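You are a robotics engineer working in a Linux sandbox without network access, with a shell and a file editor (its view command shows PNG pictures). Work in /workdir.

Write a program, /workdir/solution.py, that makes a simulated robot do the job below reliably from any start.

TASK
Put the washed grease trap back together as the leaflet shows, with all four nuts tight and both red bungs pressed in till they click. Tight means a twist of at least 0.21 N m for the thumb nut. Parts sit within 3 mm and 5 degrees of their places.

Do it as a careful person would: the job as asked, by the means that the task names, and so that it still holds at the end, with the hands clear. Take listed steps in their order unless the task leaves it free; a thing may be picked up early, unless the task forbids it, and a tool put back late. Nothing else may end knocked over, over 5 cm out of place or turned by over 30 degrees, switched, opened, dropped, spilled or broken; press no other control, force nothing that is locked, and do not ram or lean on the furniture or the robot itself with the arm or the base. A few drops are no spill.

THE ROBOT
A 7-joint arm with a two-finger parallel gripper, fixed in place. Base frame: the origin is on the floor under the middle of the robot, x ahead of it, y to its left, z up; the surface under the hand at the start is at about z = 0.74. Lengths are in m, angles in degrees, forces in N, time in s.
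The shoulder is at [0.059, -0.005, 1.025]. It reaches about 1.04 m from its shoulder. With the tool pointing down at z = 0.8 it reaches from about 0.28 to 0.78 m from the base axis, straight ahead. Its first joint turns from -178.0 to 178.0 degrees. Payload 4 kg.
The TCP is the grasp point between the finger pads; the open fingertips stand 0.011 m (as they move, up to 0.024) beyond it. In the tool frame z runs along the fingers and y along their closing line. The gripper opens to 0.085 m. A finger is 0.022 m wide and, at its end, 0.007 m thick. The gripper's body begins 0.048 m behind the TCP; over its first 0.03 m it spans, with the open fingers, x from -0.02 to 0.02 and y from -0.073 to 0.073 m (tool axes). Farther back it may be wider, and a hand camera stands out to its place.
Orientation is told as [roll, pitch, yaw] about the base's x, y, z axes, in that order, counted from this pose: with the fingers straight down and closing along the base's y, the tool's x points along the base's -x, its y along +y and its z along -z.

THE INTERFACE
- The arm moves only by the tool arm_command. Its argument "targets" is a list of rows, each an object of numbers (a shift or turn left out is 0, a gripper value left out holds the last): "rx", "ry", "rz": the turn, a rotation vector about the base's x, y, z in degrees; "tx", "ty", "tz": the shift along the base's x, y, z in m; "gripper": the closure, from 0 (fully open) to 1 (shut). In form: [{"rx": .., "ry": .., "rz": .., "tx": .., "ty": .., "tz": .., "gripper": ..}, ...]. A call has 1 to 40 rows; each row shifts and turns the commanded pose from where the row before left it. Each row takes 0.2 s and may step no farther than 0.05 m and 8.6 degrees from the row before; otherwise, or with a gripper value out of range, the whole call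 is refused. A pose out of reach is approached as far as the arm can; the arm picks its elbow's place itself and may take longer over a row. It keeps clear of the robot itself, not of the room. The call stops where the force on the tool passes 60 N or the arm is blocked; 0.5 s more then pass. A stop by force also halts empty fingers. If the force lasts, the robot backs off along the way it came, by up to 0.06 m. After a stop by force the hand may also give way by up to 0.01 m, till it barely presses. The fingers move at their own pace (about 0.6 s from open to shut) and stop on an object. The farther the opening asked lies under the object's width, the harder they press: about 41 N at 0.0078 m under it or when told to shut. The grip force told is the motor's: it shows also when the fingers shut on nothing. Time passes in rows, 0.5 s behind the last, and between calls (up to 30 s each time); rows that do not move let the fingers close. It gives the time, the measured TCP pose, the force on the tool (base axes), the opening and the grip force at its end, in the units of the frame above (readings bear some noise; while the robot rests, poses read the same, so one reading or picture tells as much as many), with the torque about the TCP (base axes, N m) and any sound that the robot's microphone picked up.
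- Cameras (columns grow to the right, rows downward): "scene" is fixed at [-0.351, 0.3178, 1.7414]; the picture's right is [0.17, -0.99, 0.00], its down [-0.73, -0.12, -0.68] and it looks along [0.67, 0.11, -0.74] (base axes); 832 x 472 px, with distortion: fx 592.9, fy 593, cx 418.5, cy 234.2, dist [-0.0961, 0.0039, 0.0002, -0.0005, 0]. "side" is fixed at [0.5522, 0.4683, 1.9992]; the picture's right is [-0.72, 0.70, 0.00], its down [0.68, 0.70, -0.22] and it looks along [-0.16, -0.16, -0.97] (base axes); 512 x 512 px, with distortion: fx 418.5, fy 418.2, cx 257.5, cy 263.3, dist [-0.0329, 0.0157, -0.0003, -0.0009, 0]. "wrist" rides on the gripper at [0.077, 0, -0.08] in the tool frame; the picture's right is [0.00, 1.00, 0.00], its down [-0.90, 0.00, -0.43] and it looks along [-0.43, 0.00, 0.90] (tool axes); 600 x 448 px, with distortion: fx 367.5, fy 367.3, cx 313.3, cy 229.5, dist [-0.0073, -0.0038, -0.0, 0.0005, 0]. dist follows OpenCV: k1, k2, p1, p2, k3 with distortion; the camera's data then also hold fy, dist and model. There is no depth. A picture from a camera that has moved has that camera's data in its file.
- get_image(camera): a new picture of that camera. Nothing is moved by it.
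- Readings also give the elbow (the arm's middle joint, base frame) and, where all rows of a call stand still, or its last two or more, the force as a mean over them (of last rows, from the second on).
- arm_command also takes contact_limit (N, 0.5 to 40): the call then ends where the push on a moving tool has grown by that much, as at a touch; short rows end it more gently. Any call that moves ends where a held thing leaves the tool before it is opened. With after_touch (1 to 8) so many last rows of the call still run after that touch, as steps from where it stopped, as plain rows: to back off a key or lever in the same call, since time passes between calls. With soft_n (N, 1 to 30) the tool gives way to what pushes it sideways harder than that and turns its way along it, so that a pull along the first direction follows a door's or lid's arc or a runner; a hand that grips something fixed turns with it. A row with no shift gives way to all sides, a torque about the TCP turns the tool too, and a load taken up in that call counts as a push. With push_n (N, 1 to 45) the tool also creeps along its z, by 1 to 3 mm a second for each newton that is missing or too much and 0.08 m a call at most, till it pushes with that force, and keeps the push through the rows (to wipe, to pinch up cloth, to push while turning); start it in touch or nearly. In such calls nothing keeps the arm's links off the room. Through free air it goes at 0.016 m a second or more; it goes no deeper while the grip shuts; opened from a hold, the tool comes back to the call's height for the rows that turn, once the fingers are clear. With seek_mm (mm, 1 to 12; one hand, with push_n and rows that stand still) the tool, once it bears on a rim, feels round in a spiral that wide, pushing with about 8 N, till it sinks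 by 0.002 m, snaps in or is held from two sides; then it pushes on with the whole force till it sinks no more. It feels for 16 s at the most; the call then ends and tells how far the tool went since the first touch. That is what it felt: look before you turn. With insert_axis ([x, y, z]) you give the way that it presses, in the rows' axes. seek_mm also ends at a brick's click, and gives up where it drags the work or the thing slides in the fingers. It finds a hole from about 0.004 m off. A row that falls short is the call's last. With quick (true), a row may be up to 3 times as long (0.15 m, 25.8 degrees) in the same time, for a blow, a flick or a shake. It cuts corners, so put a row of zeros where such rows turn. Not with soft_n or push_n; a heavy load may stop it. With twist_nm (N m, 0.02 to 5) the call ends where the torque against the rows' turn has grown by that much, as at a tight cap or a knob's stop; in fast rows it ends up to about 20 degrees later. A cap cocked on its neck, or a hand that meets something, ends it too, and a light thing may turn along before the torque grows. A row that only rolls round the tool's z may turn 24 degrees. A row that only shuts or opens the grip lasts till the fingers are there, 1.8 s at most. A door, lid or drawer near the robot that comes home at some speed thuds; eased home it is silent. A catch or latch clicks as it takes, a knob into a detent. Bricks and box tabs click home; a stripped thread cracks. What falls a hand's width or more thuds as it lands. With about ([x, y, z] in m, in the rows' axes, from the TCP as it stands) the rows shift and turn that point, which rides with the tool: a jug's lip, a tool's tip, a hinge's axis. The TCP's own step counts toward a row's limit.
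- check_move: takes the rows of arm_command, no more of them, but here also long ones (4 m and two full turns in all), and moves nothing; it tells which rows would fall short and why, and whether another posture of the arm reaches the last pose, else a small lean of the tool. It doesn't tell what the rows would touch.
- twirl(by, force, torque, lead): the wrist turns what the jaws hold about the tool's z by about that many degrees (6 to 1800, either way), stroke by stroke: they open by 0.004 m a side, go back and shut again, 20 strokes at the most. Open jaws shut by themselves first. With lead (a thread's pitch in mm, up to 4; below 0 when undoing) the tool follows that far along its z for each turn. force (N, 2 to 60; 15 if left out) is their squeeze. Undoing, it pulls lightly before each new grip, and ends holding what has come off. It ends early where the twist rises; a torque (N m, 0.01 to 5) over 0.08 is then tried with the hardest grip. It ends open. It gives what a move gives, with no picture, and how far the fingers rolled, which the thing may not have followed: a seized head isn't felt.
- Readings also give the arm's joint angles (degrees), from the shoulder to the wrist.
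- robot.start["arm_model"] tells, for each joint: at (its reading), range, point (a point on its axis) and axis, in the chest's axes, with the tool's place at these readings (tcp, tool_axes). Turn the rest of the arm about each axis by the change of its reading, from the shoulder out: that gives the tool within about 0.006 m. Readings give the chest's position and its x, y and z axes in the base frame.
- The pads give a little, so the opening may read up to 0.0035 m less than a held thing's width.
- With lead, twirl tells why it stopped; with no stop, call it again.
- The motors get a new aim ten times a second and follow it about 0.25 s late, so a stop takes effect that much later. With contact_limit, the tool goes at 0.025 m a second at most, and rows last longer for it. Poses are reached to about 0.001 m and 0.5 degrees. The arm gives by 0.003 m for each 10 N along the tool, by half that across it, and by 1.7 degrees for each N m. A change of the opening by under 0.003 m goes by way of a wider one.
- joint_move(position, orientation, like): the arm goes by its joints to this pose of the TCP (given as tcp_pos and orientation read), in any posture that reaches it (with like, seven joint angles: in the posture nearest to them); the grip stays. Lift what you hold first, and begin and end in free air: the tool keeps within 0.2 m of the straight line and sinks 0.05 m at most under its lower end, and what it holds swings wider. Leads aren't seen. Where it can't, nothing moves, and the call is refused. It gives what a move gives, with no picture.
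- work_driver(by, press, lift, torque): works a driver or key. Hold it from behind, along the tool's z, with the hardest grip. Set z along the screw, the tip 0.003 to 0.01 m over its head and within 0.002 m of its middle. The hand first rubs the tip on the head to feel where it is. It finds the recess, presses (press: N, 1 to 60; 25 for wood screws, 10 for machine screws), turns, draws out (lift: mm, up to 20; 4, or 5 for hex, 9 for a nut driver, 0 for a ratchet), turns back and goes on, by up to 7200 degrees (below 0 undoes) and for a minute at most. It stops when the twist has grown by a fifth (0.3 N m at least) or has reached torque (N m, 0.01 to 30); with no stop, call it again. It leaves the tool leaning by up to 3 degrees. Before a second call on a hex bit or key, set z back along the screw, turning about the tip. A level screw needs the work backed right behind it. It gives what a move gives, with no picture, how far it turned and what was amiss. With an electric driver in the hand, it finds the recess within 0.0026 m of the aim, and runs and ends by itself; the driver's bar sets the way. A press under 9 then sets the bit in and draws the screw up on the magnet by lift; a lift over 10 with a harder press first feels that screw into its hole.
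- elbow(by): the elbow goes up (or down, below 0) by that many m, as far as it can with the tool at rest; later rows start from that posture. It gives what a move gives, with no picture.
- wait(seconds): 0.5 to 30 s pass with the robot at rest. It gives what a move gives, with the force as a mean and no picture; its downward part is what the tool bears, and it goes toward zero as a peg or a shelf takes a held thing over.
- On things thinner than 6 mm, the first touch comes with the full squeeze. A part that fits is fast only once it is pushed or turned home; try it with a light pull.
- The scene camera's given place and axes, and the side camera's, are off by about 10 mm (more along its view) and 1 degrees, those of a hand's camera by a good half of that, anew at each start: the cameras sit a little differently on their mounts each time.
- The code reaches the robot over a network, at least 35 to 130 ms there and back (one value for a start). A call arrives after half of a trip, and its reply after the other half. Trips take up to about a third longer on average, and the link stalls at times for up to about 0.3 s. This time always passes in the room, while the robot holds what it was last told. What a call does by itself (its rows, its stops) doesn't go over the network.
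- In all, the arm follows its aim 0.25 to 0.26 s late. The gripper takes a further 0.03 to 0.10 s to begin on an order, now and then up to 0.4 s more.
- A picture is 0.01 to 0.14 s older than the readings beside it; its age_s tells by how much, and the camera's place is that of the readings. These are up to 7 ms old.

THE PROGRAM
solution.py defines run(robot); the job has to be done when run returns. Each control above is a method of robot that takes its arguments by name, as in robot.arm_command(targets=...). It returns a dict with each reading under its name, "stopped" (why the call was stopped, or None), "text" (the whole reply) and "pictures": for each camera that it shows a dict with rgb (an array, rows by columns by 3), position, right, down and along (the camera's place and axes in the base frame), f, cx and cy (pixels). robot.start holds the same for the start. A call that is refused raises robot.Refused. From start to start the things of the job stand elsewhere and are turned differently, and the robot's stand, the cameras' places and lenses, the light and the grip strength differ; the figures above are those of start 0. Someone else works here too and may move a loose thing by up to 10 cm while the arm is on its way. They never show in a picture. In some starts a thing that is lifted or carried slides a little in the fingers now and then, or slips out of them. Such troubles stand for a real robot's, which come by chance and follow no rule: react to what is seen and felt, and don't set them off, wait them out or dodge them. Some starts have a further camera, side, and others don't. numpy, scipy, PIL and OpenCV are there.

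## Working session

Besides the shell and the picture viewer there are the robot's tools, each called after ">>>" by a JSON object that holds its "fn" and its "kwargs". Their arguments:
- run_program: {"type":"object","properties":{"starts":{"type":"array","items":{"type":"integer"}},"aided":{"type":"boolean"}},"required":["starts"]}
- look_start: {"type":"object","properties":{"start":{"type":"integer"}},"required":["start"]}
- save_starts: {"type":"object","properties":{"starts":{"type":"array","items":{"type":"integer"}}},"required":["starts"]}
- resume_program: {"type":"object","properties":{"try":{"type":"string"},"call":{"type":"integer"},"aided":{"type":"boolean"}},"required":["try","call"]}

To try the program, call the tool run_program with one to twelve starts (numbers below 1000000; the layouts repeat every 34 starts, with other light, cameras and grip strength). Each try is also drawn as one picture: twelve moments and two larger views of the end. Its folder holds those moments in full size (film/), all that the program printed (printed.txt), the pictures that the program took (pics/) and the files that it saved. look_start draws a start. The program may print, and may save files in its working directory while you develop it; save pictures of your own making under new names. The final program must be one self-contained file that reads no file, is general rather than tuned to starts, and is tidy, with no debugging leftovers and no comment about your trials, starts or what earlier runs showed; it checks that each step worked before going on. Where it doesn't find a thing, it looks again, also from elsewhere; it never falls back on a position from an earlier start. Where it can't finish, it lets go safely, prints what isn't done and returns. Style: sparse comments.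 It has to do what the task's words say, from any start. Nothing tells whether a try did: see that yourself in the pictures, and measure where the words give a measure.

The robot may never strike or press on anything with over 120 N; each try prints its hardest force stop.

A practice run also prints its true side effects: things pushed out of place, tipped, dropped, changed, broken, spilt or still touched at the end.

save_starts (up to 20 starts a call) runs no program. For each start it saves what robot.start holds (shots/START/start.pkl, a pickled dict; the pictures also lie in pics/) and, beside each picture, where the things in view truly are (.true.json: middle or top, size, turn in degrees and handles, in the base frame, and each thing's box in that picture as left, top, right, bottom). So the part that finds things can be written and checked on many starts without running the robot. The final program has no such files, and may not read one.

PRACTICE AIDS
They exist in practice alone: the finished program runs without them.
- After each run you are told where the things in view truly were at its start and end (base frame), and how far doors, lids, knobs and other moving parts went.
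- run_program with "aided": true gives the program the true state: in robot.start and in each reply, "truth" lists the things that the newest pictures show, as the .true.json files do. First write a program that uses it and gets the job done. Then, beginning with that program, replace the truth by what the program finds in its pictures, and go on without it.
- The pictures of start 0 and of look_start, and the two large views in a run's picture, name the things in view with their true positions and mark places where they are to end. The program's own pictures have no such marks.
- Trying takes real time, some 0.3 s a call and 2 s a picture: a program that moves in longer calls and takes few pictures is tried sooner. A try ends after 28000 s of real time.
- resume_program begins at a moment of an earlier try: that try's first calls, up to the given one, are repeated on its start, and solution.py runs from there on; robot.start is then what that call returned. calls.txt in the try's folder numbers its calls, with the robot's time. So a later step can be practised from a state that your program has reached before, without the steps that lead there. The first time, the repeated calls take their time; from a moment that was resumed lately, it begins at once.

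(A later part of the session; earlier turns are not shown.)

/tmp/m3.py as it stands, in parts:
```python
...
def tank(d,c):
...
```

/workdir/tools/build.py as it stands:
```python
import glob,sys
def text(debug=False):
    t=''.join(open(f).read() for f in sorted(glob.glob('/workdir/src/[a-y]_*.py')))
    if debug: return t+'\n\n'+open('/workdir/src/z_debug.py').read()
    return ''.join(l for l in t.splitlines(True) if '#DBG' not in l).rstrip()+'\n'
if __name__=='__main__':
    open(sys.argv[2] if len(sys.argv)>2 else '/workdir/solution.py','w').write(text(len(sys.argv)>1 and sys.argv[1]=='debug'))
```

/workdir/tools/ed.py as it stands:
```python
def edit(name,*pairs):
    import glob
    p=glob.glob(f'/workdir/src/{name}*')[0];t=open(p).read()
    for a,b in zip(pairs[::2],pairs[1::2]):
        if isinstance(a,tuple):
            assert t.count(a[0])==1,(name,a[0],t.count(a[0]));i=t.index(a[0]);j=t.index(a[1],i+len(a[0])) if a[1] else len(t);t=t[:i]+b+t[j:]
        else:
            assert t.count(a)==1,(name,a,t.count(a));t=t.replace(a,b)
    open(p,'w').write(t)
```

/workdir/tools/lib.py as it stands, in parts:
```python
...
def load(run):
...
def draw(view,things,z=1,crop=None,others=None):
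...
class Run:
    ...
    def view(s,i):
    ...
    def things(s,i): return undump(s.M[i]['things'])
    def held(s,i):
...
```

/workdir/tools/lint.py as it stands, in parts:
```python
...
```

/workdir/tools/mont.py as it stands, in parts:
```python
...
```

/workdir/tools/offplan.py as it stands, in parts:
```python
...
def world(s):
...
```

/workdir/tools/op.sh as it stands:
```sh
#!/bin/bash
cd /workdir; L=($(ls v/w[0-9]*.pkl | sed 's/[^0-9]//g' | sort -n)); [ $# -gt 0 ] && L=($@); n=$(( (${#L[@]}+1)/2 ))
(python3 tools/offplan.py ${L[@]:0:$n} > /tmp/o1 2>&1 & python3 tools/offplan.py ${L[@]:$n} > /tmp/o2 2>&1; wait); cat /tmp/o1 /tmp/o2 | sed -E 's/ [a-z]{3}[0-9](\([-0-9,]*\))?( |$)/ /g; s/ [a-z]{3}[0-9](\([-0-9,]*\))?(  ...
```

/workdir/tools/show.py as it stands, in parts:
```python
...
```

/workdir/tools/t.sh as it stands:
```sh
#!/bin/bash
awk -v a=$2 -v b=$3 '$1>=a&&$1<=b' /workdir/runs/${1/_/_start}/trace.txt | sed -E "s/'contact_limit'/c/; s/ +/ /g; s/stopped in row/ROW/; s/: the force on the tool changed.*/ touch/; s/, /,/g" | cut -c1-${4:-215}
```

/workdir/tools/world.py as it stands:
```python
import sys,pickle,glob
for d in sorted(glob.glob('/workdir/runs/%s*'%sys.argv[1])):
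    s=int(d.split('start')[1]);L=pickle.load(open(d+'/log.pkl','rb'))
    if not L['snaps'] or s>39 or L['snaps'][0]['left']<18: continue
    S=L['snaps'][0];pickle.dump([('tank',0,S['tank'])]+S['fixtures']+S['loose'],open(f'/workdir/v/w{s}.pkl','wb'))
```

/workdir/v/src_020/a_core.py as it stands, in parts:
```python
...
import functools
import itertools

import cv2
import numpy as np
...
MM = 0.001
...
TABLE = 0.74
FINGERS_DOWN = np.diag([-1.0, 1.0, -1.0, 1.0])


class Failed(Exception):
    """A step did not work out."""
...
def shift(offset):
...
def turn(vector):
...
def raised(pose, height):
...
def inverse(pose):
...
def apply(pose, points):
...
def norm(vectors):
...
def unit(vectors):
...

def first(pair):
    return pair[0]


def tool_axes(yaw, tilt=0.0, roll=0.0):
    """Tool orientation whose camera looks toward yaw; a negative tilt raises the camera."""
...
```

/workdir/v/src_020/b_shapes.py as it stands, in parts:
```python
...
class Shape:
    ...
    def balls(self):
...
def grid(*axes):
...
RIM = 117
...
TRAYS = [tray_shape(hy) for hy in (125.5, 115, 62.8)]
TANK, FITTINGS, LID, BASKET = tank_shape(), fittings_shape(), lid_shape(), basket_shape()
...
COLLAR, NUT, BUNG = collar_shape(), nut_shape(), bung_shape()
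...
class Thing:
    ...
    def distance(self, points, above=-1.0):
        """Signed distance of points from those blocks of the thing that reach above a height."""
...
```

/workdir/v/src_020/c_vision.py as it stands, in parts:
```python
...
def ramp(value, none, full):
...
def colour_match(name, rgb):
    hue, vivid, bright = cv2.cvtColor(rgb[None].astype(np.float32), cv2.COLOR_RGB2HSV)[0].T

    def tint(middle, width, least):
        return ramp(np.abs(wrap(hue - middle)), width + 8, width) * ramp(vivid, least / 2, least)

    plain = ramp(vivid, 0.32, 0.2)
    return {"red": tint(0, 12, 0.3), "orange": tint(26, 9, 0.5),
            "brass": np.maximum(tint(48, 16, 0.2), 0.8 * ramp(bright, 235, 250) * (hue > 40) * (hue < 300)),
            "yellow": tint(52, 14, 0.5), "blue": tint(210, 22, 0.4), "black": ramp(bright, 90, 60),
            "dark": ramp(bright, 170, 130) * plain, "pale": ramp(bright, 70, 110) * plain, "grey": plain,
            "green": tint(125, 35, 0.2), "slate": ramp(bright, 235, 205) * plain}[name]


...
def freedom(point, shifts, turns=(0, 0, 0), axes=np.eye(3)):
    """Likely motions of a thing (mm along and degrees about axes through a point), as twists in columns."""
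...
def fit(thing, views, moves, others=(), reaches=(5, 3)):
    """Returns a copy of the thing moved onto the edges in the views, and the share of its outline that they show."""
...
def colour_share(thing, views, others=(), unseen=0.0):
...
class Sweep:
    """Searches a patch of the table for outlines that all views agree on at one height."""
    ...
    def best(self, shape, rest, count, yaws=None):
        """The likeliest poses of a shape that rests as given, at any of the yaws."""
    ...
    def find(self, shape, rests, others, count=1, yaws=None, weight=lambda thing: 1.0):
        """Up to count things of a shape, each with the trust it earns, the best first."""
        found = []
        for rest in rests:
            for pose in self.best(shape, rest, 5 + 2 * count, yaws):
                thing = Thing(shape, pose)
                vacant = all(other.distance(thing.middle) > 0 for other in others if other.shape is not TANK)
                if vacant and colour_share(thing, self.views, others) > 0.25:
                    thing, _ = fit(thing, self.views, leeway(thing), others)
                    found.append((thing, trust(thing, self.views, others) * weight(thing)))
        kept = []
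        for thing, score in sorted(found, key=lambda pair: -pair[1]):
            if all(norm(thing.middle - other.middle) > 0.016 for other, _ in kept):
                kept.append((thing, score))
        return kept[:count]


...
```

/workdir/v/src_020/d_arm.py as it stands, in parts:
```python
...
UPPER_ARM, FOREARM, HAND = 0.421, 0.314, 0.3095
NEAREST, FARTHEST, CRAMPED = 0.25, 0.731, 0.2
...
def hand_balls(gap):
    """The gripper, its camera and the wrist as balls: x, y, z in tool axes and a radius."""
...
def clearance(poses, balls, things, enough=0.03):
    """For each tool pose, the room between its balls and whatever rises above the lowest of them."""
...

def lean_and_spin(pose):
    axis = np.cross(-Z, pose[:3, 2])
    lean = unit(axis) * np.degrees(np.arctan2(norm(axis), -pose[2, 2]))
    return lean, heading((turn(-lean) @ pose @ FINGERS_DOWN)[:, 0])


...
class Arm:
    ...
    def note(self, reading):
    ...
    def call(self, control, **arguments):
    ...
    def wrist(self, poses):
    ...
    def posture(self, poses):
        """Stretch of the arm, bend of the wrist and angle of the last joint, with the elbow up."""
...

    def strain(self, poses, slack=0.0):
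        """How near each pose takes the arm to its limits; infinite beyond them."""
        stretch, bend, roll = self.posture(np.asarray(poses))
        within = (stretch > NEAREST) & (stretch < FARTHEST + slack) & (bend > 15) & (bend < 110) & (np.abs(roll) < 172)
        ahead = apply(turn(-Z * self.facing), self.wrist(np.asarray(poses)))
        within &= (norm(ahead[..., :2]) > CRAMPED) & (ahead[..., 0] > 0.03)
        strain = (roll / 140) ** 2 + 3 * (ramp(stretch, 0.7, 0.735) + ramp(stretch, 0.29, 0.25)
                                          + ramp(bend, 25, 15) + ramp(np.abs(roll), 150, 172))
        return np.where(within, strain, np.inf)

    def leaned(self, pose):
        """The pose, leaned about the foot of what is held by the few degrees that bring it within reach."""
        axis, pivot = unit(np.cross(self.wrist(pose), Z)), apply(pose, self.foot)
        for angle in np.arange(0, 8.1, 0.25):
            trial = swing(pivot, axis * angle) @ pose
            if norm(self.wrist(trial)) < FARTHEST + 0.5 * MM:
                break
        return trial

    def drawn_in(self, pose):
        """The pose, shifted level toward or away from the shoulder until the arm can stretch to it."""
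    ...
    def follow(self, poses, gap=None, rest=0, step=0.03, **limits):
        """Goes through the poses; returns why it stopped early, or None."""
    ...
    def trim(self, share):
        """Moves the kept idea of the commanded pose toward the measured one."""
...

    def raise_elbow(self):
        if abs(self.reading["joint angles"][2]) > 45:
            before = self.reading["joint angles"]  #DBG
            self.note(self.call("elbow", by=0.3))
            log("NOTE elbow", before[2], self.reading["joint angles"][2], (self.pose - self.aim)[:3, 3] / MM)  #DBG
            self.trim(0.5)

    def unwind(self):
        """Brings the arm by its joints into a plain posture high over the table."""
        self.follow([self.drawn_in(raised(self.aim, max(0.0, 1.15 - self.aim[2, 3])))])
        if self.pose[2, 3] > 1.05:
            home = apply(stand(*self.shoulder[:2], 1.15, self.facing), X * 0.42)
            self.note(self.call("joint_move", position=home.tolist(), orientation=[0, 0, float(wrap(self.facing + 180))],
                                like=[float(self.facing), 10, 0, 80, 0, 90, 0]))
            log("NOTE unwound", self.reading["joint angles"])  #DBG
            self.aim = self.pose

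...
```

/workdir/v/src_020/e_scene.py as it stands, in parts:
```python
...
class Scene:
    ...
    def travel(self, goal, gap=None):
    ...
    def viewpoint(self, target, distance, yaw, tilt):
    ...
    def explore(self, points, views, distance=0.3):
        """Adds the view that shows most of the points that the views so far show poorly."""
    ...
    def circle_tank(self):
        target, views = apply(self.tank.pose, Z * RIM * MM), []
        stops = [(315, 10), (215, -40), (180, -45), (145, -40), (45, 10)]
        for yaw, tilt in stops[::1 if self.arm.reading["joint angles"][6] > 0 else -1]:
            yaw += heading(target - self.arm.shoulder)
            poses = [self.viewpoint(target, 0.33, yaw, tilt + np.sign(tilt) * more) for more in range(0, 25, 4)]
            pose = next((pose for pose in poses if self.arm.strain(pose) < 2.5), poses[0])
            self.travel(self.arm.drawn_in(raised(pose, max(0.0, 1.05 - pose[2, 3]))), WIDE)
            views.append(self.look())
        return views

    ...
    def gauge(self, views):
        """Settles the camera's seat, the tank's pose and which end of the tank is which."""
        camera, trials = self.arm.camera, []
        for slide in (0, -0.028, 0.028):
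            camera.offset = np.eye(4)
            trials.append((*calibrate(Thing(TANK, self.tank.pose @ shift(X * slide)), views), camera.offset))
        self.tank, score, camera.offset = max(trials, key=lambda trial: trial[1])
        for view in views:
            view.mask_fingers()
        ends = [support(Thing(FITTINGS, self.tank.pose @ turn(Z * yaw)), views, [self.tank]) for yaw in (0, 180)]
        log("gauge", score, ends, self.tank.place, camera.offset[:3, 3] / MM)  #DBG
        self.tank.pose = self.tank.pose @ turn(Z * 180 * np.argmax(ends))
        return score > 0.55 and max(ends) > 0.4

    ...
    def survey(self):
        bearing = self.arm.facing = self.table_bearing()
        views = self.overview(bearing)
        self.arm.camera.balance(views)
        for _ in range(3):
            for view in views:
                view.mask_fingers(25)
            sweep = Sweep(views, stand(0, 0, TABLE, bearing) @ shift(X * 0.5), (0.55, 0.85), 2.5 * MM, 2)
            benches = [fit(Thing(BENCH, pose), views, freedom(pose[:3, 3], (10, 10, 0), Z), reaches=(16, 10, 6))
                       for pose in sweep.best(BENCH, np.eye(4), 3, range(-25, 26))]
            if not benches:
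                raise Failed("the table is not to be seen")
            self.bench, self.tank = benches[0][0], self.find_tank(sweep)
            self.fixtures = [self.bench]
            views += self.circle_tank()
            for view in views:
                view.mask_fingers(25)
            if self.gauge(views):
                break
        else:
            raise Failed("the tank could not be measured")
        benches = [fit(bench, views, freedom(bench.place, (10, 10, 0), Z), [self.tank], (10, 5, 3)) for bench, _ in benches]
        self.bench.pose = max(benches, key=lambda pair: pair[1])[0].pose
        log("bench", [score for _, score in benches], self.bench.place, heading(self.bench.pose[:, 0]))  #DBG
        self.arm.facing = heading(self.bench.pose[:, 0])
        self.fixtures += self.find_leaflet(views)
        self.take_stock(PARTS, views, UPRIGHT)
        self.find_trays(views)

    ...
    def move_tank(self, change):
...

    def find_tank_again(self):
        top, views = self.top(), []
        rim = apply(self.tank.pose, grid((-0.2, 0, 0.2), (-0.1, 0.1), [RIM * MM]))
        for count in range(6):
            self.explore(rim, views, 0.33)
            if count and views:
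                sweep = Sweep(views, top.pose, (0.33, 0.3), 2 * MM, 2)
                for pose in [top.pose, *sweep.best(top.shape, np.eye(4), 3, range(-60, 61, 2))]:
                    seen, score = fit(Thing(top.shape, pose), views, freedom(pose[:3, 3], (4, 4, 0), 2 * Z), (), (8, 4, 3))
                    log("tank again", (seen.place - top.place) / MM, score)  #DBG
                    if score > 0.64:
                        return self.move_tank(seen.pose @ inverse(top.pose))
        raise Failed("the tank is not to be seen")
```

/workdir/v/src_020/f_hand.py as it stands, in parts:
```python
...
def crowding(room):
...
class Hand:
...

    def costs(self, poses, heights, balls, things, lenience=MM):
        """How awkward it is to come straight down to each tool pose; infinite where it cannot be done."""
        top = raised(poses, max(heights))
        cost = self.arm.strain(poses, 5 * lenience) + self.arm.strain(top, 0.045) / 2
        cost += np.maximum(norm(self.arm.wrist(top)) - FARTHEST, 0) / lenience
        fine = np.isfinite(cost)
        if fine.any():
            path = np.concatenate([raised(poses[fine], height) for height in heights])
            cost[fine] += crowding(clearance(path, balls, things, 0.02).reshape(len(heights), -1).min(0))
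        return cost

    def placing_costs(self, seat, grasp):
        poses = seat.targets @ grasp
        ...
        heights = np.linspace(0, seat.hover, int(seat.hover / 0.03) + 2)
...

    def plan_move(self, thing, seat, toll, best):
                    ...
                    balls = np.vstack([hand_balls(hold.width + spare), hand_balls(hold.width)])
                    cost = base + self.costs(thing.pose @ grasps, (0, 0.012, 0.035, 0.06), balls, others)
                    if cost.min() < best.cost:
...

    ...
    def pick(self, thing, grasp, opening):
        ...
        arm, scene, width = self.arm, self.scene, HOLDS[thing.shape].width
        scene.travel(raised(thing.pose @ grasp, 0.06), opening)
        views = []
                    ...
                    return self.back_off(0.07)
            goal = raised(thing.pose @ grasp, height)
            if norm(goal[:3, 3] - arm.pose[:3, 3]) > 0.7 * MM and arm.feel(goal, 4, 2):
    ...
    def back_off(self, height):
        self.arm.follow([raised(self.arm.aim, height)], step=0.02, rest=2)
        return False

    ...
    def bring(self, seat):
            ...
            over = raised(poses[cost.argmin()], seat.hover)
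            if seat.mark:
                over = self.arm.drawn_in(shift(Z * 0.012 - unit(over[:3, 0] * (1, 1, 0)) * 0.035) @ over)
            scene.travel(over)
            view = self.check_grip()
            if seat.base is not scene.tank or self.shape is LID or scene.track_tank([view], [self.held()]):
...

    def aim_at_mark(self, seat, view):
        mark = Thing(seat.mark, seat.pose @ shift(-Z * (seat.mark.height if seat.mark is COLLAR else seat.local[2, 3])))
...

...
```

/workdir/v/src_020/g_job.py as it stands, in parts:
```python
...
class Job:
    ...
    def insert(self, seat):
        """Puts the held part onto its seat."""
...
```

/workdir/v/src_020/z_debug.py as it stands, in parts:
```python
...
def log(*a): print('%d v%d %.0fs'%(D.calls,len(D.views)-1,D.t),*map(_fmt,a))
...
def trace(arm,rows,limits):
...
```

```bash
cd /workdir && python3 tools/show.py 3 020_6:53,54 020_9:65,67 020_10:139,141
```

```text
(no output)
```

View /workdir/v/a.png

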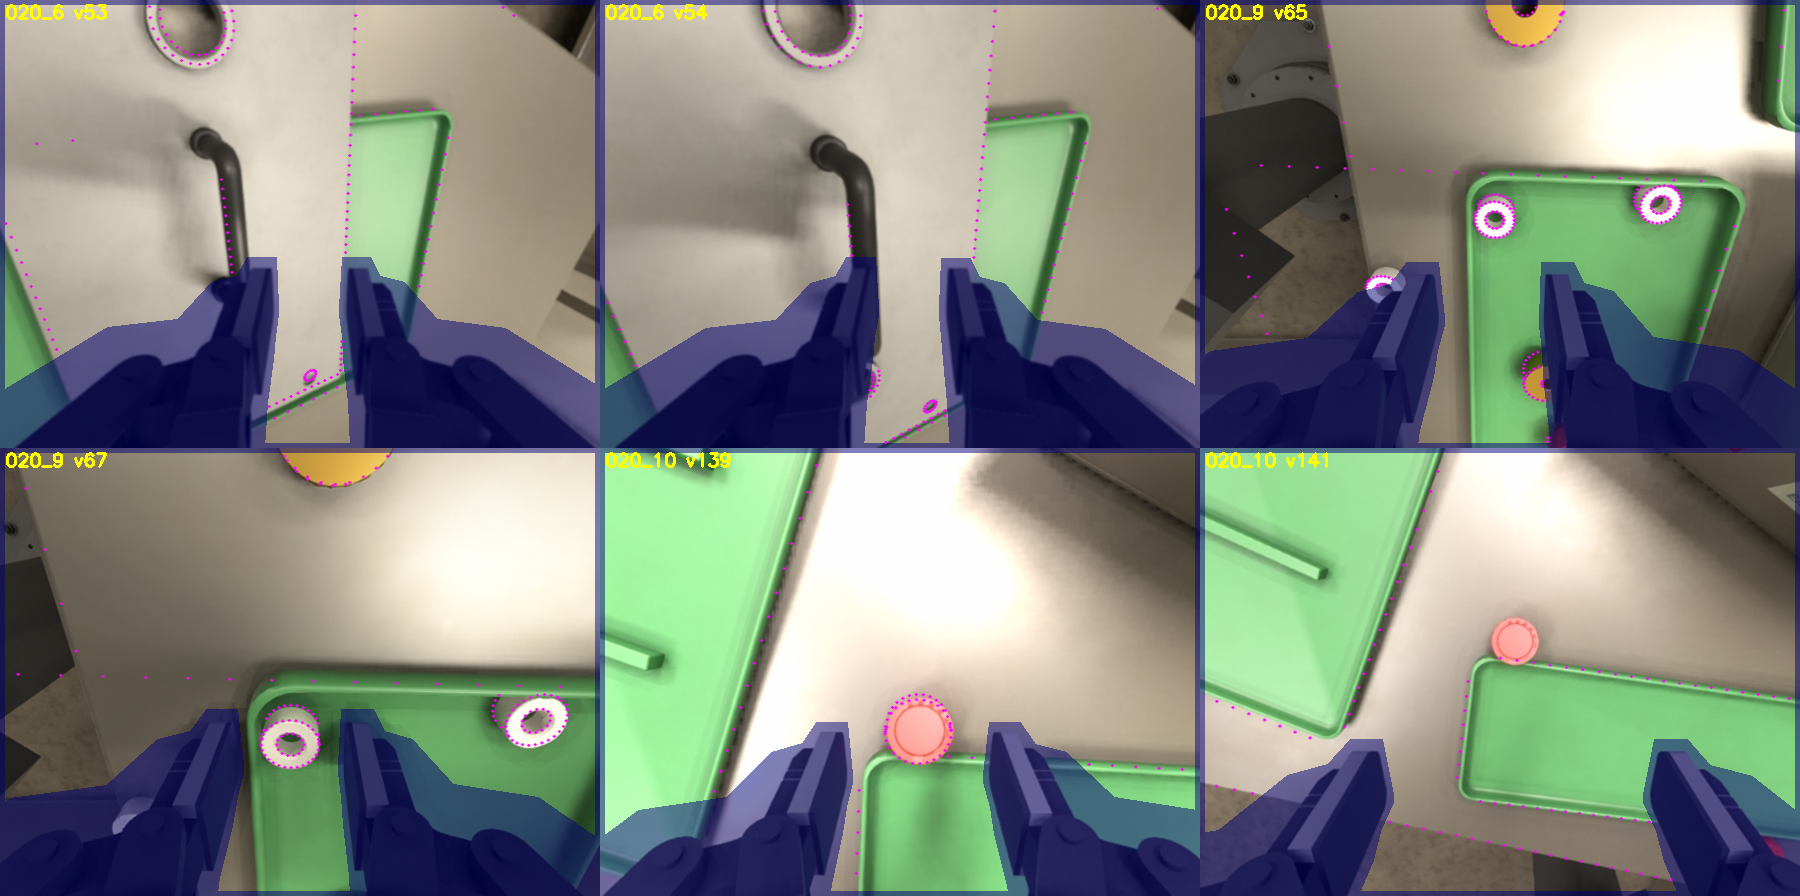

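```bash
cd /workdir && awk '$1>=819' runs/020_start10/printed.txt | grep -v 'tray moved' | cut -c1-130 | head -48; grep -E ' track ' runs/020_start{9,10}/printed.txt | awk '{ if ($7+0>1.3) print }' | cut -c1-120 | head
```

```text
819 v146 1635s refine bung [0.72 -0.004 -0.066] 15.4 0.501 <?>
822 v147 1638s grip 31.2 38.3 19 <?>
826 v148 1644s in hand [0.048 0.012 0.002] 0.251 0.7 0.7 <?>
826 v148 1644s track [0.113 -0.331] 0.385 0.053 0.056
826 v148 1644s TANK LOST
830 v150 1651s tank again [1.34 6.12 0.000] 0.29
830 v150 1651s tank again [-1.86 27.1 0.000] 0.288
830 v150 1651s tank again [6.21 8.59 0.000] 0.629
830 v150 1651s tank again [-25.3 82.7 0.000] 0.203
832 v151 1655s tank again [1.33 6.27 0.000] 0.266
832 v151 1655s tank again [6.09 8.69 0.000] 0.573
832 v151 1655s tank again [-1.89 27 0.000] 0.273
832 v151 1655s tank again [-69.9 -46.6 0.000] 0.132
833 v151 1658s NOTE elbow -64.8 -21.8 [0.033 0.612 0.255]
835 v152 1662s tank again [1.12 6.14 0.000] 0.256
835 v152 1662s tank again [6.08 8.73 0.000] 0.575
835 v152 1662s tank again [-1.89 27.1 0.000] 0.272
835 v152 1662s tank again [-36 108 0.000] 0.174
837 v153 1668s tank again [1.26 6.03 0.000] 0.266
837 v153 1668s tank again [6.08 8.83 0.000] 0.603
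837 v153 1668s tank again [-1.75 27 0.000] 0.296
837 v153 1668s tank again [17 -16.8 0.000] 0.296
839 v154 1672s tank again [1.06 5.5 0.000] 0.238
839 v154 1672s tank again [6.04 8.88 0.000] 0.59
839 v154 1672s tank again [-0.983 25.3 0.000] 0.293
839 v154 1672s tank again [16.9 -16.5 0.000] 0.299
839 v154 1672s NOTE fault the tank is not to be seen <?>
842 v155 1678s in hand [-0.034 -0.003 0.010] 15.4 0.687 0.687 <?>
850 v155 1690s find again bung
854 v157 1695s spot bung [0.19 0.576 0.75] 0.000 0.503 <?>
856 v158 1703s spot bung [0.19 0.576 0.751] 0.000 0.573 <?>
858 v159 1712s spot bung [0.188 0.575 0.753] 17.3 0.616 <?>
860 v160 1743s spot bung [0.188 0.575 0.753] 16.6 0.645 <?>
860 v160 1743s chosen 6.31 tilt 1 [-0.815 0.144 34] 49.3 [0.188 0.575 0.753] 16.6
862 v161 1774s refine bung [-0.404 -0.211 1.13] 20.7 0.62 <?>
864 v162 1777s refine bung [0.029 -0.014 1.03] 23.1 0.569 <?>
866 v163 1779s refine bung [0.822 1.28 -1.81] 13.6 0.661 <?>
869 v164 1782s grip 30.8 38.1 26 <?>
873 v165 1788s in hand [-0.091 0.106 -1.15] 0.099 0.502 0.771 <?>
873 v165 1788s SLID <?>
873 v165 1788s track [-0.483 -0.408] 0.836 0.034 0.035
873 v165 1788s TANK LOST
877 v167 1795s tank again [-1.53 3.05 0.000] 0.227
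877 v167 1795s tank again [-2.09 27.4 0.000] 0.289
877 v167 1795s tank again [5.96 8.8 0.000] 0.619
877 v167 1795s tank again [-25.5 82.6 0.000] 0.203
879 v168 1800s tank again [-0.737 4.19 0.000] 0.19
879 v168 1800s tank again [-2.1 27.6 0.000] 0.275
runs/020_start10/printed.txt:317 v82 507s track [-0.926 -0.436] 1.48 0.698 0.621
runs/020_start10/printed.txt:917 v182 1931s track [-0.486 1.25] 2.34 0.058 0.056
runs/020_start10/printed.txt:1041 v230 2296s track [-0.274 0.542] 2.14 0.060 0.042
```

```bash
cd /workdir && cat > tools/moved.py <<'E'
import sys,pickle,glob,numpy as np
# when did the tank move?  usage: moved.py 020 [name]
for d in sorted(glob.glob('/workdir/runs/%s*'%sys.argv[1])):
    L=pickle.load(open(d+'/log.pkl','rb'));last=None;o=[]
    for c,t,p,ori,gap,T in L['hist']:
        k=[x for x in T if (sys.argv[2] if len(sys.argv)>2 else 'tank') in x['name']]
        if not k: continue
        v=np.r_[np.array(k[0]['centre'])*1000,k[0]['yaw']]
        if last is not None and (np.abs(v-last).max()>1.5): o.append('%d:%s'%(c,np.round(v-last).astype(int)));last=v
        if last is None: last=v
    print(d.split('/')[-1],' '.join(o[:12]))
E
python3 tools/moved.py 020; cat tools/show.py
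```

```text
020_start10 825:[ 6  8  0 -5]
020_start12 
020_start14 
020_start15 
020_start16 
020_start17 
020_start19 
020_start24 
020_start29 
020_start6 
020_start7 
020_start9 784:[10  7  0 -6]
import sys;sys.path.insert(0,'/workdir/tools')
from lib import *
import os
ims=[];R={}
for a in sys.argv[2:]:
    r,i=a.split(':');R.setdefault(r,None);R[r]=R[r] or Run(r.replace('_','_start'));r=R[r]
    for i in i.split(','):
        raw=i.endswith('r');i=int(i.rstrip('r'))
        im=cv2.imread(r.files[i]) if raw else draw(r.view(i),r.things(i)+r.held(i))
        cv2.putText(im,a.split(':')[0]+' v%d'%i,(5,18),0,.6,(0,255,255),2);ims.append(im)
c=int(sys.argv[1]);ims+=[ims[0]*0]*(-len(ims)%c)
if os.path.exists('v/a.png'): os.remove('v/a.png')
cv2.imwrite('v/a.png',np.vstack([np.hstack(ims[k:k+c]) for k in range(0,len(ims),c)]))
```

```bash
cd /workdir && tools/t.sh 020_10 823 826; tools/t.sh 020_9 780 785; cat > /tmp/a.py <<'E'
import sys;sys.path.insert(0,'/workdir/tools')
from lib import *
ims=[]
for rn,idx in (('020_start10',(139,143,145,146)),('020_start12',None),('020_start16',None)):
    r=Run(rn)
    if idx is None:
        k=[i for i,m in enumerate(r.M) if m['held'] and m['held'][0]=='bung'][0];idx=(k-3,k-2,k-1,k+1)
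    for i in idx:
        v=r.view(i);T=r.things(i)+r.held(i);B=[t for t in T if t.shape is BUNG]
        if rn.endswith('10'): B=[Thing(BUNG,shift((.1905,.576,.7405)))]
        b=min(B,key=lambda t:norm(t.place-v.tool[:3,3]))
        b,s=fit(b,[v],freedom(b.place,(3,3,0)),(),(8,4))
        im=draw(v,[b],crop=400,others=[]);im=cv2.resize(im,(400,400));cv2.putText(im,'%.2f %.2f'%(s,colour_share(b,[v])),(5,18),0,.6,(0,255,255),2);ims.append(im)
cv2.imwrite('v/a.png',np.vstack([np.hstack(ims[k:k+4]) for k in range(0,12,4)]))
E
python3 /tmp/a.py
```

```text
823 1639.5 n1 {c: 9} p[0.1916,0.5778,0.7891] miss[-0.4 -0.1 -0.9] [-0. 0.1 0.1] F[-0.8 0.8 0.1] T[-0.02,-0.02,-0.02] g31.2/38 j[ 77 49 -4 83 9 41 -32] 
824 1640.9 n3 p[0.1917,0.5773,0.8301] miss[-0.3 -0.6 0.1] [-0. 0.1 0.1] F[ 0.4 0.1 -1. ] T[0.03,0.0,-0.02] g31.2/39 j[ 76 45 -4 81 9 46 -32] 
825 1644.2 n13 p[0.417,0.6232,0.9264] miss[0.3 0. 1.9] [0.2 0.2 0.1] F[-2.09 0.23 0.93] T[0.0,0.11,0.02] g31.2/38 j[ 40 60 -36 42 10 71 59] 
780 1664.0 n1 p[0.2589,0.397,0.7715] miss[-1.6 -1.1 0.4] [-0.3 -0. -0.2] F[-2.81 -2.02 1.28] T[-0.05,0.04,-0.11] g20.0/23 j[ 62 43 -9 102 20 41 44] 
782 1665.2 n1 {c: 9} p[0.2592,0.397,0.7822] miss[-1.3 -1.1 -0.9] [-0.3 0.1 -0. ] F[-1.9 -1.4 -3.3] T[-0.02,0.11,0.01] g20.0/21 j[ 62 42 -10 102 20 42 45] 
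783 1666.5 n3 p[0.2615,0.3974,0.8214] miss[ 1. -0.7 -1.7] [-0.1 -0.1 0.1] F[-0.9 -0.4 -2.2] T[-0.03,0.1,0.12] g21.1/22 j[ 61 38 -11 100 19 48 47] 
784 1669.6 n12 p[0.3583,0.4585,0.9295] miss[-0.8 -0.1 1. ] [-0.1 0.1 0.2] F[ 0.4 -0.27 0.38] T[0.03,0.02,0.0] g8.8/0 j[58 42 -4 66 8 78 37] heard: thud 
785 1670.6 n1 p[0.3583,0.4585,0.9296] miss[-0.8 -0.1 1.1] [-0.1 -0. 0.2] F[-0.14 0.06 0.12] T[-0.02,0.0,0.03] g22.8/0 j[58 42 -4 66 8 78 37] 
```

View /workdir/v/a.png

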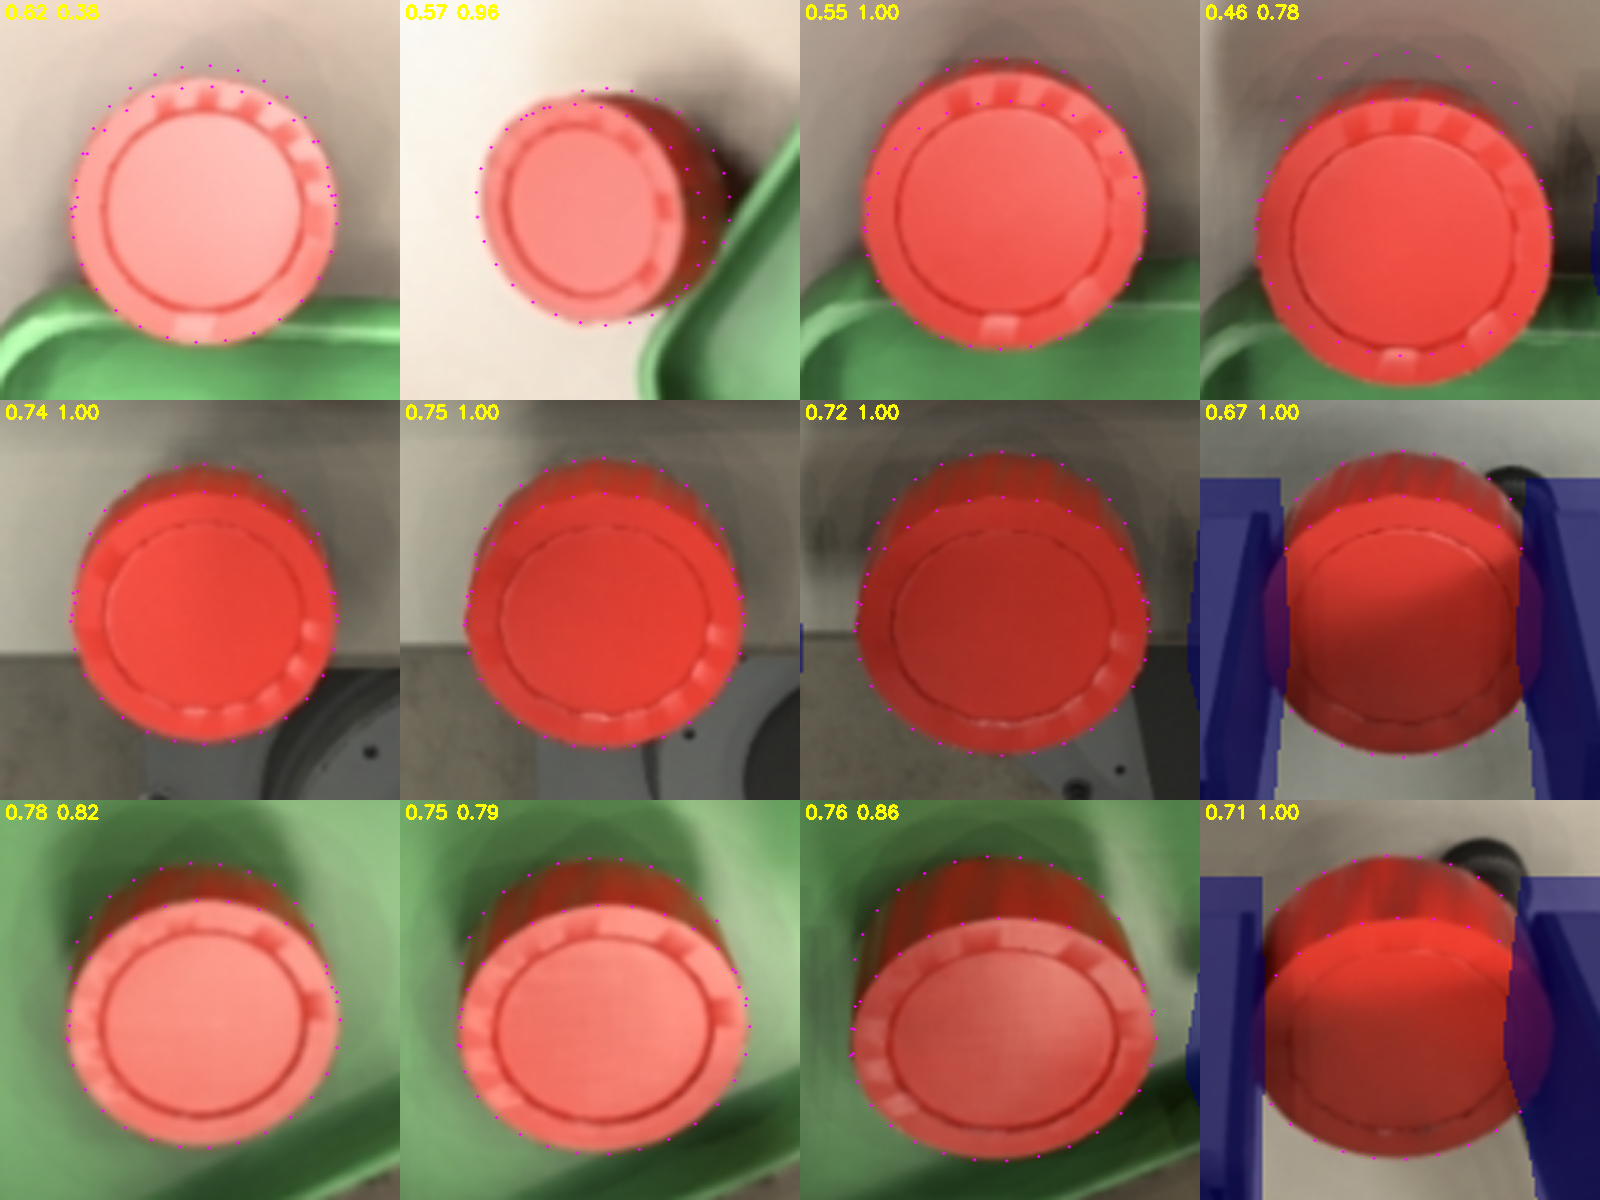

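```bash
cd /workdir && cat > /tmp/a.py <<'E'
import sys;sys.path.insert(0,'/workdir/tools')
from lib import *
r=Run('020_start10');v=r.view(148);T=r.things(148);h=r.held(148)[0]
def why(pose,balls,things):
    pts=apply(pose,balls[:,:3]);o=[]
    for t in things:
        d=t.distance(pts,(pts[:,2]-balls[:,3]).min())-balls[:,3]
        if d.min()<.02:o.append((t.shape.name,float(round(d.min()*1000,1)),np.round(balls[d.argmin()]*1000)))
    return o
print(why(v.tool,hand_balls(.031),T),why(h.pose,BUNG.balls,T),apply(inverse(T[0].pose),h.place))
E
python3 /tmp/a.py
```

```text
[] [('lid', -7.2, array([ 0.,  0., 11., 16.]))] [-0.053  0.     0.151]
```

```bash
cd /workdir && tools/t.sh 020_9 12 28 | sed -E 's/miss.* j\[/j[/'; tools/t.sh 020_15 14 28 | sed -E 's/miss.* j\[/j[/'; python3 - <<'E'
import re,glob,numpy as np
for f in sorted(glob.glob('/workdir/runs/020*/trace.txt')):
    J=np.array([[int(x) for x in re.search(r' j\[([-\d ]+)\]',l).group(1).split()]+[int(l.split()[0])] for l in open(f)])
    K=J[J[:,7]>36];print(f.split('/')[3],'survey j2min',J[J[:,7]<=36,1].min(),'later min',K[:,:7].min(0),'max',K[:,:7].max(0))
E
```

```text
12 25.7 n12 p[0.4697,0.0938,1.188] j[ 46 19 54 63 -16 104 -105] 
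15 32.0 n14 p[0.4849,0.3368,1.0799] j[ 49 28 28 66 -22 84 -115] 
17 36.4 n18 p[0.3649,0.3896,1.0554] j[ 85 13 15 104 42 51 -86] 
19 39.1 n9 p[0.385,0.3126,1.0511] j[ 88 -7 41 129 27 13 -26] 
21 42.0 n9 p[0.4622,0.289,1.0541] j[138 -42 88 106 24 42 29] 
24 48.4 n18 p[0.4326,0.3683,1.0717] j[175 -39 95 84 45 77 68] 
25 49.2 n3 p[0.433,0.3677,1.0926] j[176 -38 94 80 44 80 69] 
27 60.8 n22 p[0.4141,0.412,1.0784] j[ 44 29 -19 64 18 84 118] 
15 32.5 n15 p[0.38,0.3674,1.0813] j[ 68 22 38 78 -22 82 -111] 
17 36.8 n18 p[0.2507,0.3971,1.0536] j[104 7 16 112 45 54 -93] 
19 39.2 n9 p[0.2991,0.3441,1.049] j[101 -13 38 133 46 16 -46] 
21 41.8 n9 p[0.3669,0.3159,1.0557] j[142 -53 70 113 42 51 10] 
24 48.6 n18 p[0.3194,0.3885,1.0691] j[175 -29 94 95 35 68 70] 
25 50.1 n3 p[0.3207,0.3878,1.1516] j[175 -28 88 82 34 82 72] 
27 61.6 n23 p[0.296,0.4283,1.078] j[ 52 22 -21 76 17 79 116] 
020_start10 survey j2min 11 later min [ -17   17  -97    9  -44    9 -161] max [125  77  66 129  51 103 110]
020_start12 survey j2min 10 later min [  -8   25  -49    8  -43   18 -159] max [ 96  77  56 117  29 109 160]
020_start14 survey j2min -2 later min [ -12   24  -40   12  -43   -6 -163] max [ 90  70  48 130  32 101 166]
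020_start15 survey j2min -53 later min [  18   22  -40   29  -35   17 -148] max [ 96  69  47 131  47  92 137]
020_start16 survey j2min 1 later min [ -29   12  -19   10  -55   15 -160] max [ 66  70  64 134  24 104 162]
020_start17 survey j2min -3 later min [   8   24  -50   10  -37    1 -168] max [ 81  70  52 129  30 100 154]
020_start19 survey j2min 2 later min [   2   26  -25    7  -31   20 -152] max [ 80  73  42 127  20  98  95]
020_start24 survey j2min -1 later min [ -10   16  -68    9  -34   18 -145] max [ 83  74  63 132  43  94 137]
020_start29 survey j2min 6 later min [ -56   22  -51    8  -42   -6 -159] max [ 34  80  63 129  21 102 143]
020_start6 survey j2min 2 later min [  10   31  -52   12  -33   26 -112] max [130  77  53  98  38  97  86]
020_start7 survey j2min 2 later min [   9   24  -45    7  -38   17 -146] max [ 95  73  52 130  34 104 112]
020_start9 survey j2min -42 later min [ -27    7  -74   14  -66 -115 -158] max [ 99  79  70 133 175 106 176]
```

```bash
cd /workdir && diff -rq src v/src_020; python3 - <<'E'
import sys;sys.path.insert(0,'tools')
from ed import edit
edit('c_','''vacant = all(other.distance(thing.middle) > 0 for other in others if other.shape is not TANK)
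                if vacant and colour_share''','''vacant = all(other.distance(thing.middle) > 0 for other in others if other.shape is not TANK)
                if (vacant or shape in TRAYS) and colour_share''','"red": tint(0, 12, 0.3)','"red": tint(0, 12, 0.24)')
edit('d_',('    def strain(self','    def leaned'),'''    def strain(self, poses, slack=0.0):
        """How near each pose takes the arm to its limits; infinite beyond them."""
        stretch, bend, roll = self.posture(np.asarray(poses))
        ahead = apply(turn(-Z * self.facing), self.wrist(np.asarray(poses)))
        cosine = np.clip((stretch ** 2 + UPPER_ARM ** 2 - FOREARM ** 2) / (2 * stretch * UPPER_ARM), -1, 1)
        upper_arm = np.degrees(np.arccos(ahead[..., 2] / stretch) - np.arccos(cosine))
        within = (stretch > NEAREST) & (stretch < FARTHEST + slack) & (bend > 15) & (bend < 110) & (np.abs(roll) < 172)
        within &= (norm(ahead[..., :2]) > CRAMPED) & (ahead[..., 0] > 0.03)
        strain = (roll / 140) ** 2 + 3 * (ramp(stretch, 0.7, 0.735) + ramp(stretch, 0.29, 0.25) + ramp(bend, 25, 15)
                                          + ramp(np.abs(roll), 150, 172) + ramp(upper_arm, 16, 6))
        return np.where(within, strain, np.inf)

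''',('    def raise_elbow','    def unwind'),'''    def raise_elbow(self):
        if abs(self.reading["joint angles"][2]) > 45:
            self.note(self.call("elbow", by=0.3))
            self.trim(0.5)
        if abs(self.reading["joint angles"][2]) > 80:
            self.unwind()

''','''def lean_and_spin(pose):''','''def drawn_back(poses, height):
    """Tool poses lifted by a height without any move across the pads."""
    across, moved = poses[..., :3, 1], poses.copy()
    way = Z - across * across[..., 2:]
    moved[..., :3, 3] += way / np.maximum(way[..., 2:], 0.5) * height
    return moved


def lean_and_spin(pose):''')
edit('e_','''            poses = [self.viewpoint(target, 0.33, yaw, tilt + np.sign(tilt) * more) for more in range(0, 25, 4)]
''','''            poses = [self.viewpoint(target, 0.33, yaw, tilt + more) for more in sorted(range(-24, 25, 4), key=abs)]
''',('    def find_tank_again',None),'''    def find_tank_again(self):
        top, views = self.top(), []
        rim = apply(self.tank.pose, grid((-0.2, 0, 0.2), (-0.1, 0.1), [RIM * MM]))
        for count in range(6):
            self.explore(rim, views, 0.33)
            if count and views:
                sweep = Sweep(views, top.pose, (0.33, 0.3), 2 * MM, 2)
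                fits = [fit(Thing(top.shape, pose), views, freedom(pose[:3, 3], (4, 4, 0), 2 * Z), (), (8, 4, 3))
                        for pose in [top.pose, *sweep.best(top.shape, np.eye(4), 3, range(-60, 61, 2))]]
                seen, score = max(fits, key=second)
                log("tank again", (seen.place - top.place) / MM, [pair[1] for pair in fits])  #DBG
                if score > 0.64 - 0.04 * count:
                    return self.move_tank(seen.pose @ inverse(top.pose))
        raise Failed("the tank is not to be seen")


''')
edit('a_','''def first(pair):
    return pair[0]


''','',"FINGERS_DOWN = np.diag([-1.0, 1.0, -1.0, 1.0])\n","FINGERS_DOWN = np.diag([-1.0, 1.0, -1.0, 1.0])\nfirst, second = operator.itemgetter(0), operator.itemgetter(1)\n","import itertools\n","import itertools\nimport operator\n")
edit('f_',('    def costs(self, poses','    def placing_costs'),'''    def costs(self, poses, heights, balls, things, lenience=MM, lift=raised):
        """How awkward it is to come down to each tool pose; infinite where it cannot be done."""
        top = lift(poses, max(heights))
        cost = self.arm.strain(poses, 5 * lenience) + self.arm.strain(top, 0.045) / 2
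        cost += np.maximum(norm(self.arm.wrist(top)) - FARTHEST, 0) / lenience
        fine = np.isfinite(cost)
        if fine.any():
            path = np.concatenate([lift(poses[fine], height) for height in heights])
            cost[fine] += crowding(clearance(path, balls, things, 0.02).reshape(len(heights), -1).min(0))
        return cost

''',"cost = base + self.costs(thing.pose @ grasps, (0, 0.012, 0.035, 0.06), balls, others)","cost = base + self.costs(thing.pose @ grasps, (0, 0.012, 0.035, 0.06), balls, others, MM, drawn_back)",
"scene.travel(raised(thing.pose @ grasp, 0.06), opening)","scene.travel(drawn_back(thing.pose @ grasp, 0.06), opening)",
"goal = raised(thing.pose @ grasp, height)","goal = drawn_back(thing.pose @ grasp, height)",
"        self.arm.follow([raised(self.arm.aim, height)], step=0.02, rest=2)\n","        self.arm.follow([(raised if self.shape else drawn_back)(self.arm.aim, height)], step=0.02, rest=2)\n",
'''            if seat.mark:
                over = self.arm.drawn_in(shift(Z * 0.012 - unit(over[:3, 0] * (1, 1, 0)) * 0.035) @ over)
            scene.travel(over)
''','''            scene.travel(self.aside(over) if seat.mark else over)
''','''    def aim_at_mark(''','''    def aside(self, pose):
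        """A pose near by from which the camera sees past the held part to what is under it."""
        back, balls = unit(pose[:3, 0] * (-1, -1, 0)), np.vstack([hand_balls(self.arm.gap), self.arm.load])
        poses = [self.arm.drawn_in(shift((back * away + Z * rise) * MM) @ pose)
                 for rise, away in itertools.product((12, 25, 40), (35, 27, 19))]
        return poses[clearance(poses, balls, self.scene.things(), 5 * MM).argmax()]

    def aim_at_mark(''')
import re,glob
for f in glob.glob('src/[a-g]_*.py'):
    t=open(f).read();u=t.replace('key=lambda pair: pair[1]','key=second').replace('key=lambda trial: trial[1]','key=second').replace('key=lambda pair: -pair[1]','key=second, reverse=True')
    if u!=t: open(f,'w').write(u)
E
python3 tools/lint.py | tail -4; time tools/op.sh
```

```text
undefined self .Scene.top
unused def run
unused run
lines 2054 long [1007, 1018, 1231, 1263, 1304, 1305, 1344, 1438, 1443, 1472, 1545, 1564, 1732, 1790, 1800, 1826, 1830]
Still running in the background as job /tmp/bash_jobs.1000/8a3d00d67b80 (pid 6031).
```

```bash
cd /workdir; J=/tmp/bash_jobs.1000/8a3d00d67b80; for i in $(seq 1 100); do [ -f $J/rc ] && break; sleep 5; done; tail -n +6 $J/stdout; cat $J/stderr | tail -4
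```

```text
0: ora10(-8) lid2(1) col12 col12 col19 col24(24) nut10(8) nut19(8) t30 [731 107  19 165]
1: ora10 lid0(1) col12 col15(8) col16 col22(-8) nut10 nut20(16) t24 [731 116  16 166]
2: ora11(-8) lid5(1) col19(-24) col13(-8) col10 nut18(-24) nut13 nut14 t25 [731 105  20 158]
3: ora9 lid1(1) col10 col13 col14(8) col20(-8) nut13(-16) nut12(8) t17 [731 107  18 167]
4: ora11 lid3 col22(-24) col24(16) nut11(8) nut24(-16) nut13 nut44D>22(-32) t56 [731 106  23 175]
5: ora23(-24) lid3(-15) col17(-8) col21(8) col34D>14(-8) nut12(-8) nut26(-32) nut!THE HAND CANNOT  t124 [731 104  17 156]
6: ora13(-8) lid7(2) col27(24) col18 col33(40)!THERE IS NO CLEA nut22(-32) nut24D>9(-8) t89 [731 107  20 152]
7: ora12(-16) lid2(-8) col12 col28D>15(-8) nut12(-8) nut16(-8) nut12 nut19(-8) t44 [731 101  16 150]
8: ora16(-24) lid2(-9) col18(-8) col12 col16 nut16(-8) t18 [731 103  16 158]
9: ora12(-16) lid4(-23) col10 col11 col11 col27D>11 nut9 t21 [731 101  18 171]
10: ora10 lid8(1) col14(-8) col20(-24) col12 nut14(-16) nut22(-40) nut24D>12 t80 [731 110  17 150]
11: ora10(-8) lid1(-1) col16(8) col19(8) col29D>13 nut20(8) nut26(24) none t74 [730 106  15 167]
12: ora14(-16) lid9(-30) col21(-24) col15 col33D>14(-8) nut19(-24) nut11 t28 [731 111  26 167]
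13: ora22(-32) lid1(-8) col20(-24) col28(-24) nut25(-32) nut17(8) nut33(-40) bun10(16) t32 [731 102  17 171]
14: ora15(-24) lid2(-6) col12 col11 col18 nut25(-32) nut19(8) t91 [731 105  17 172]
15: ora10 lid4(-22) col12 col17 col21 nut11 nut18(8) t40 [731 104  15 152]
16: ora13(-16) lid3(-15) col13 col14 col15 nut12 t27 [731 103  21 163]
17: ora10 lid3(-16) col14(8) col11 col12 nut18 t25 [731 106  17 167]
18: ora35(-40) lid3(-23) col10 col18(-24) col22(24) nut18(-40) nut31V0>19(-32) bun10(-8) t25 [731 104  23 156]
19: ora10 lid2(-9) col10 col15(-8) col12 col14 nut13(-8) nut11(-8) t16 [731 107  19 147]
22: ora11(-8) blu10(-16) bla29(-16) col22(-24) col23(-24) col10 col10 nut21(-40) nut28(-40) nut11 t17 [731 106  18 167]
24: ora13(-24) lid0 col19(-24) col21(16) col25D>11 col27D>12 nut16(-32) nut22(-16) t46 [731 106  22 165]
26: ora14(-24) bla10(-24) col19(-24) col28(-40) col10 col11 nut18(-24) nut34V0>23(-40) nut11 t18 [731  99  20 169]
29: sta16(-24) ora11(-16) lid2(-6) col21(-24) col29D>16(-8) col26D>11 col28(8) nut22(-32) nut16(-8) nut14 t42 [731 104  16 154]

real	10m3.386s
user	16m14.898s
sys	0m16.064s
```

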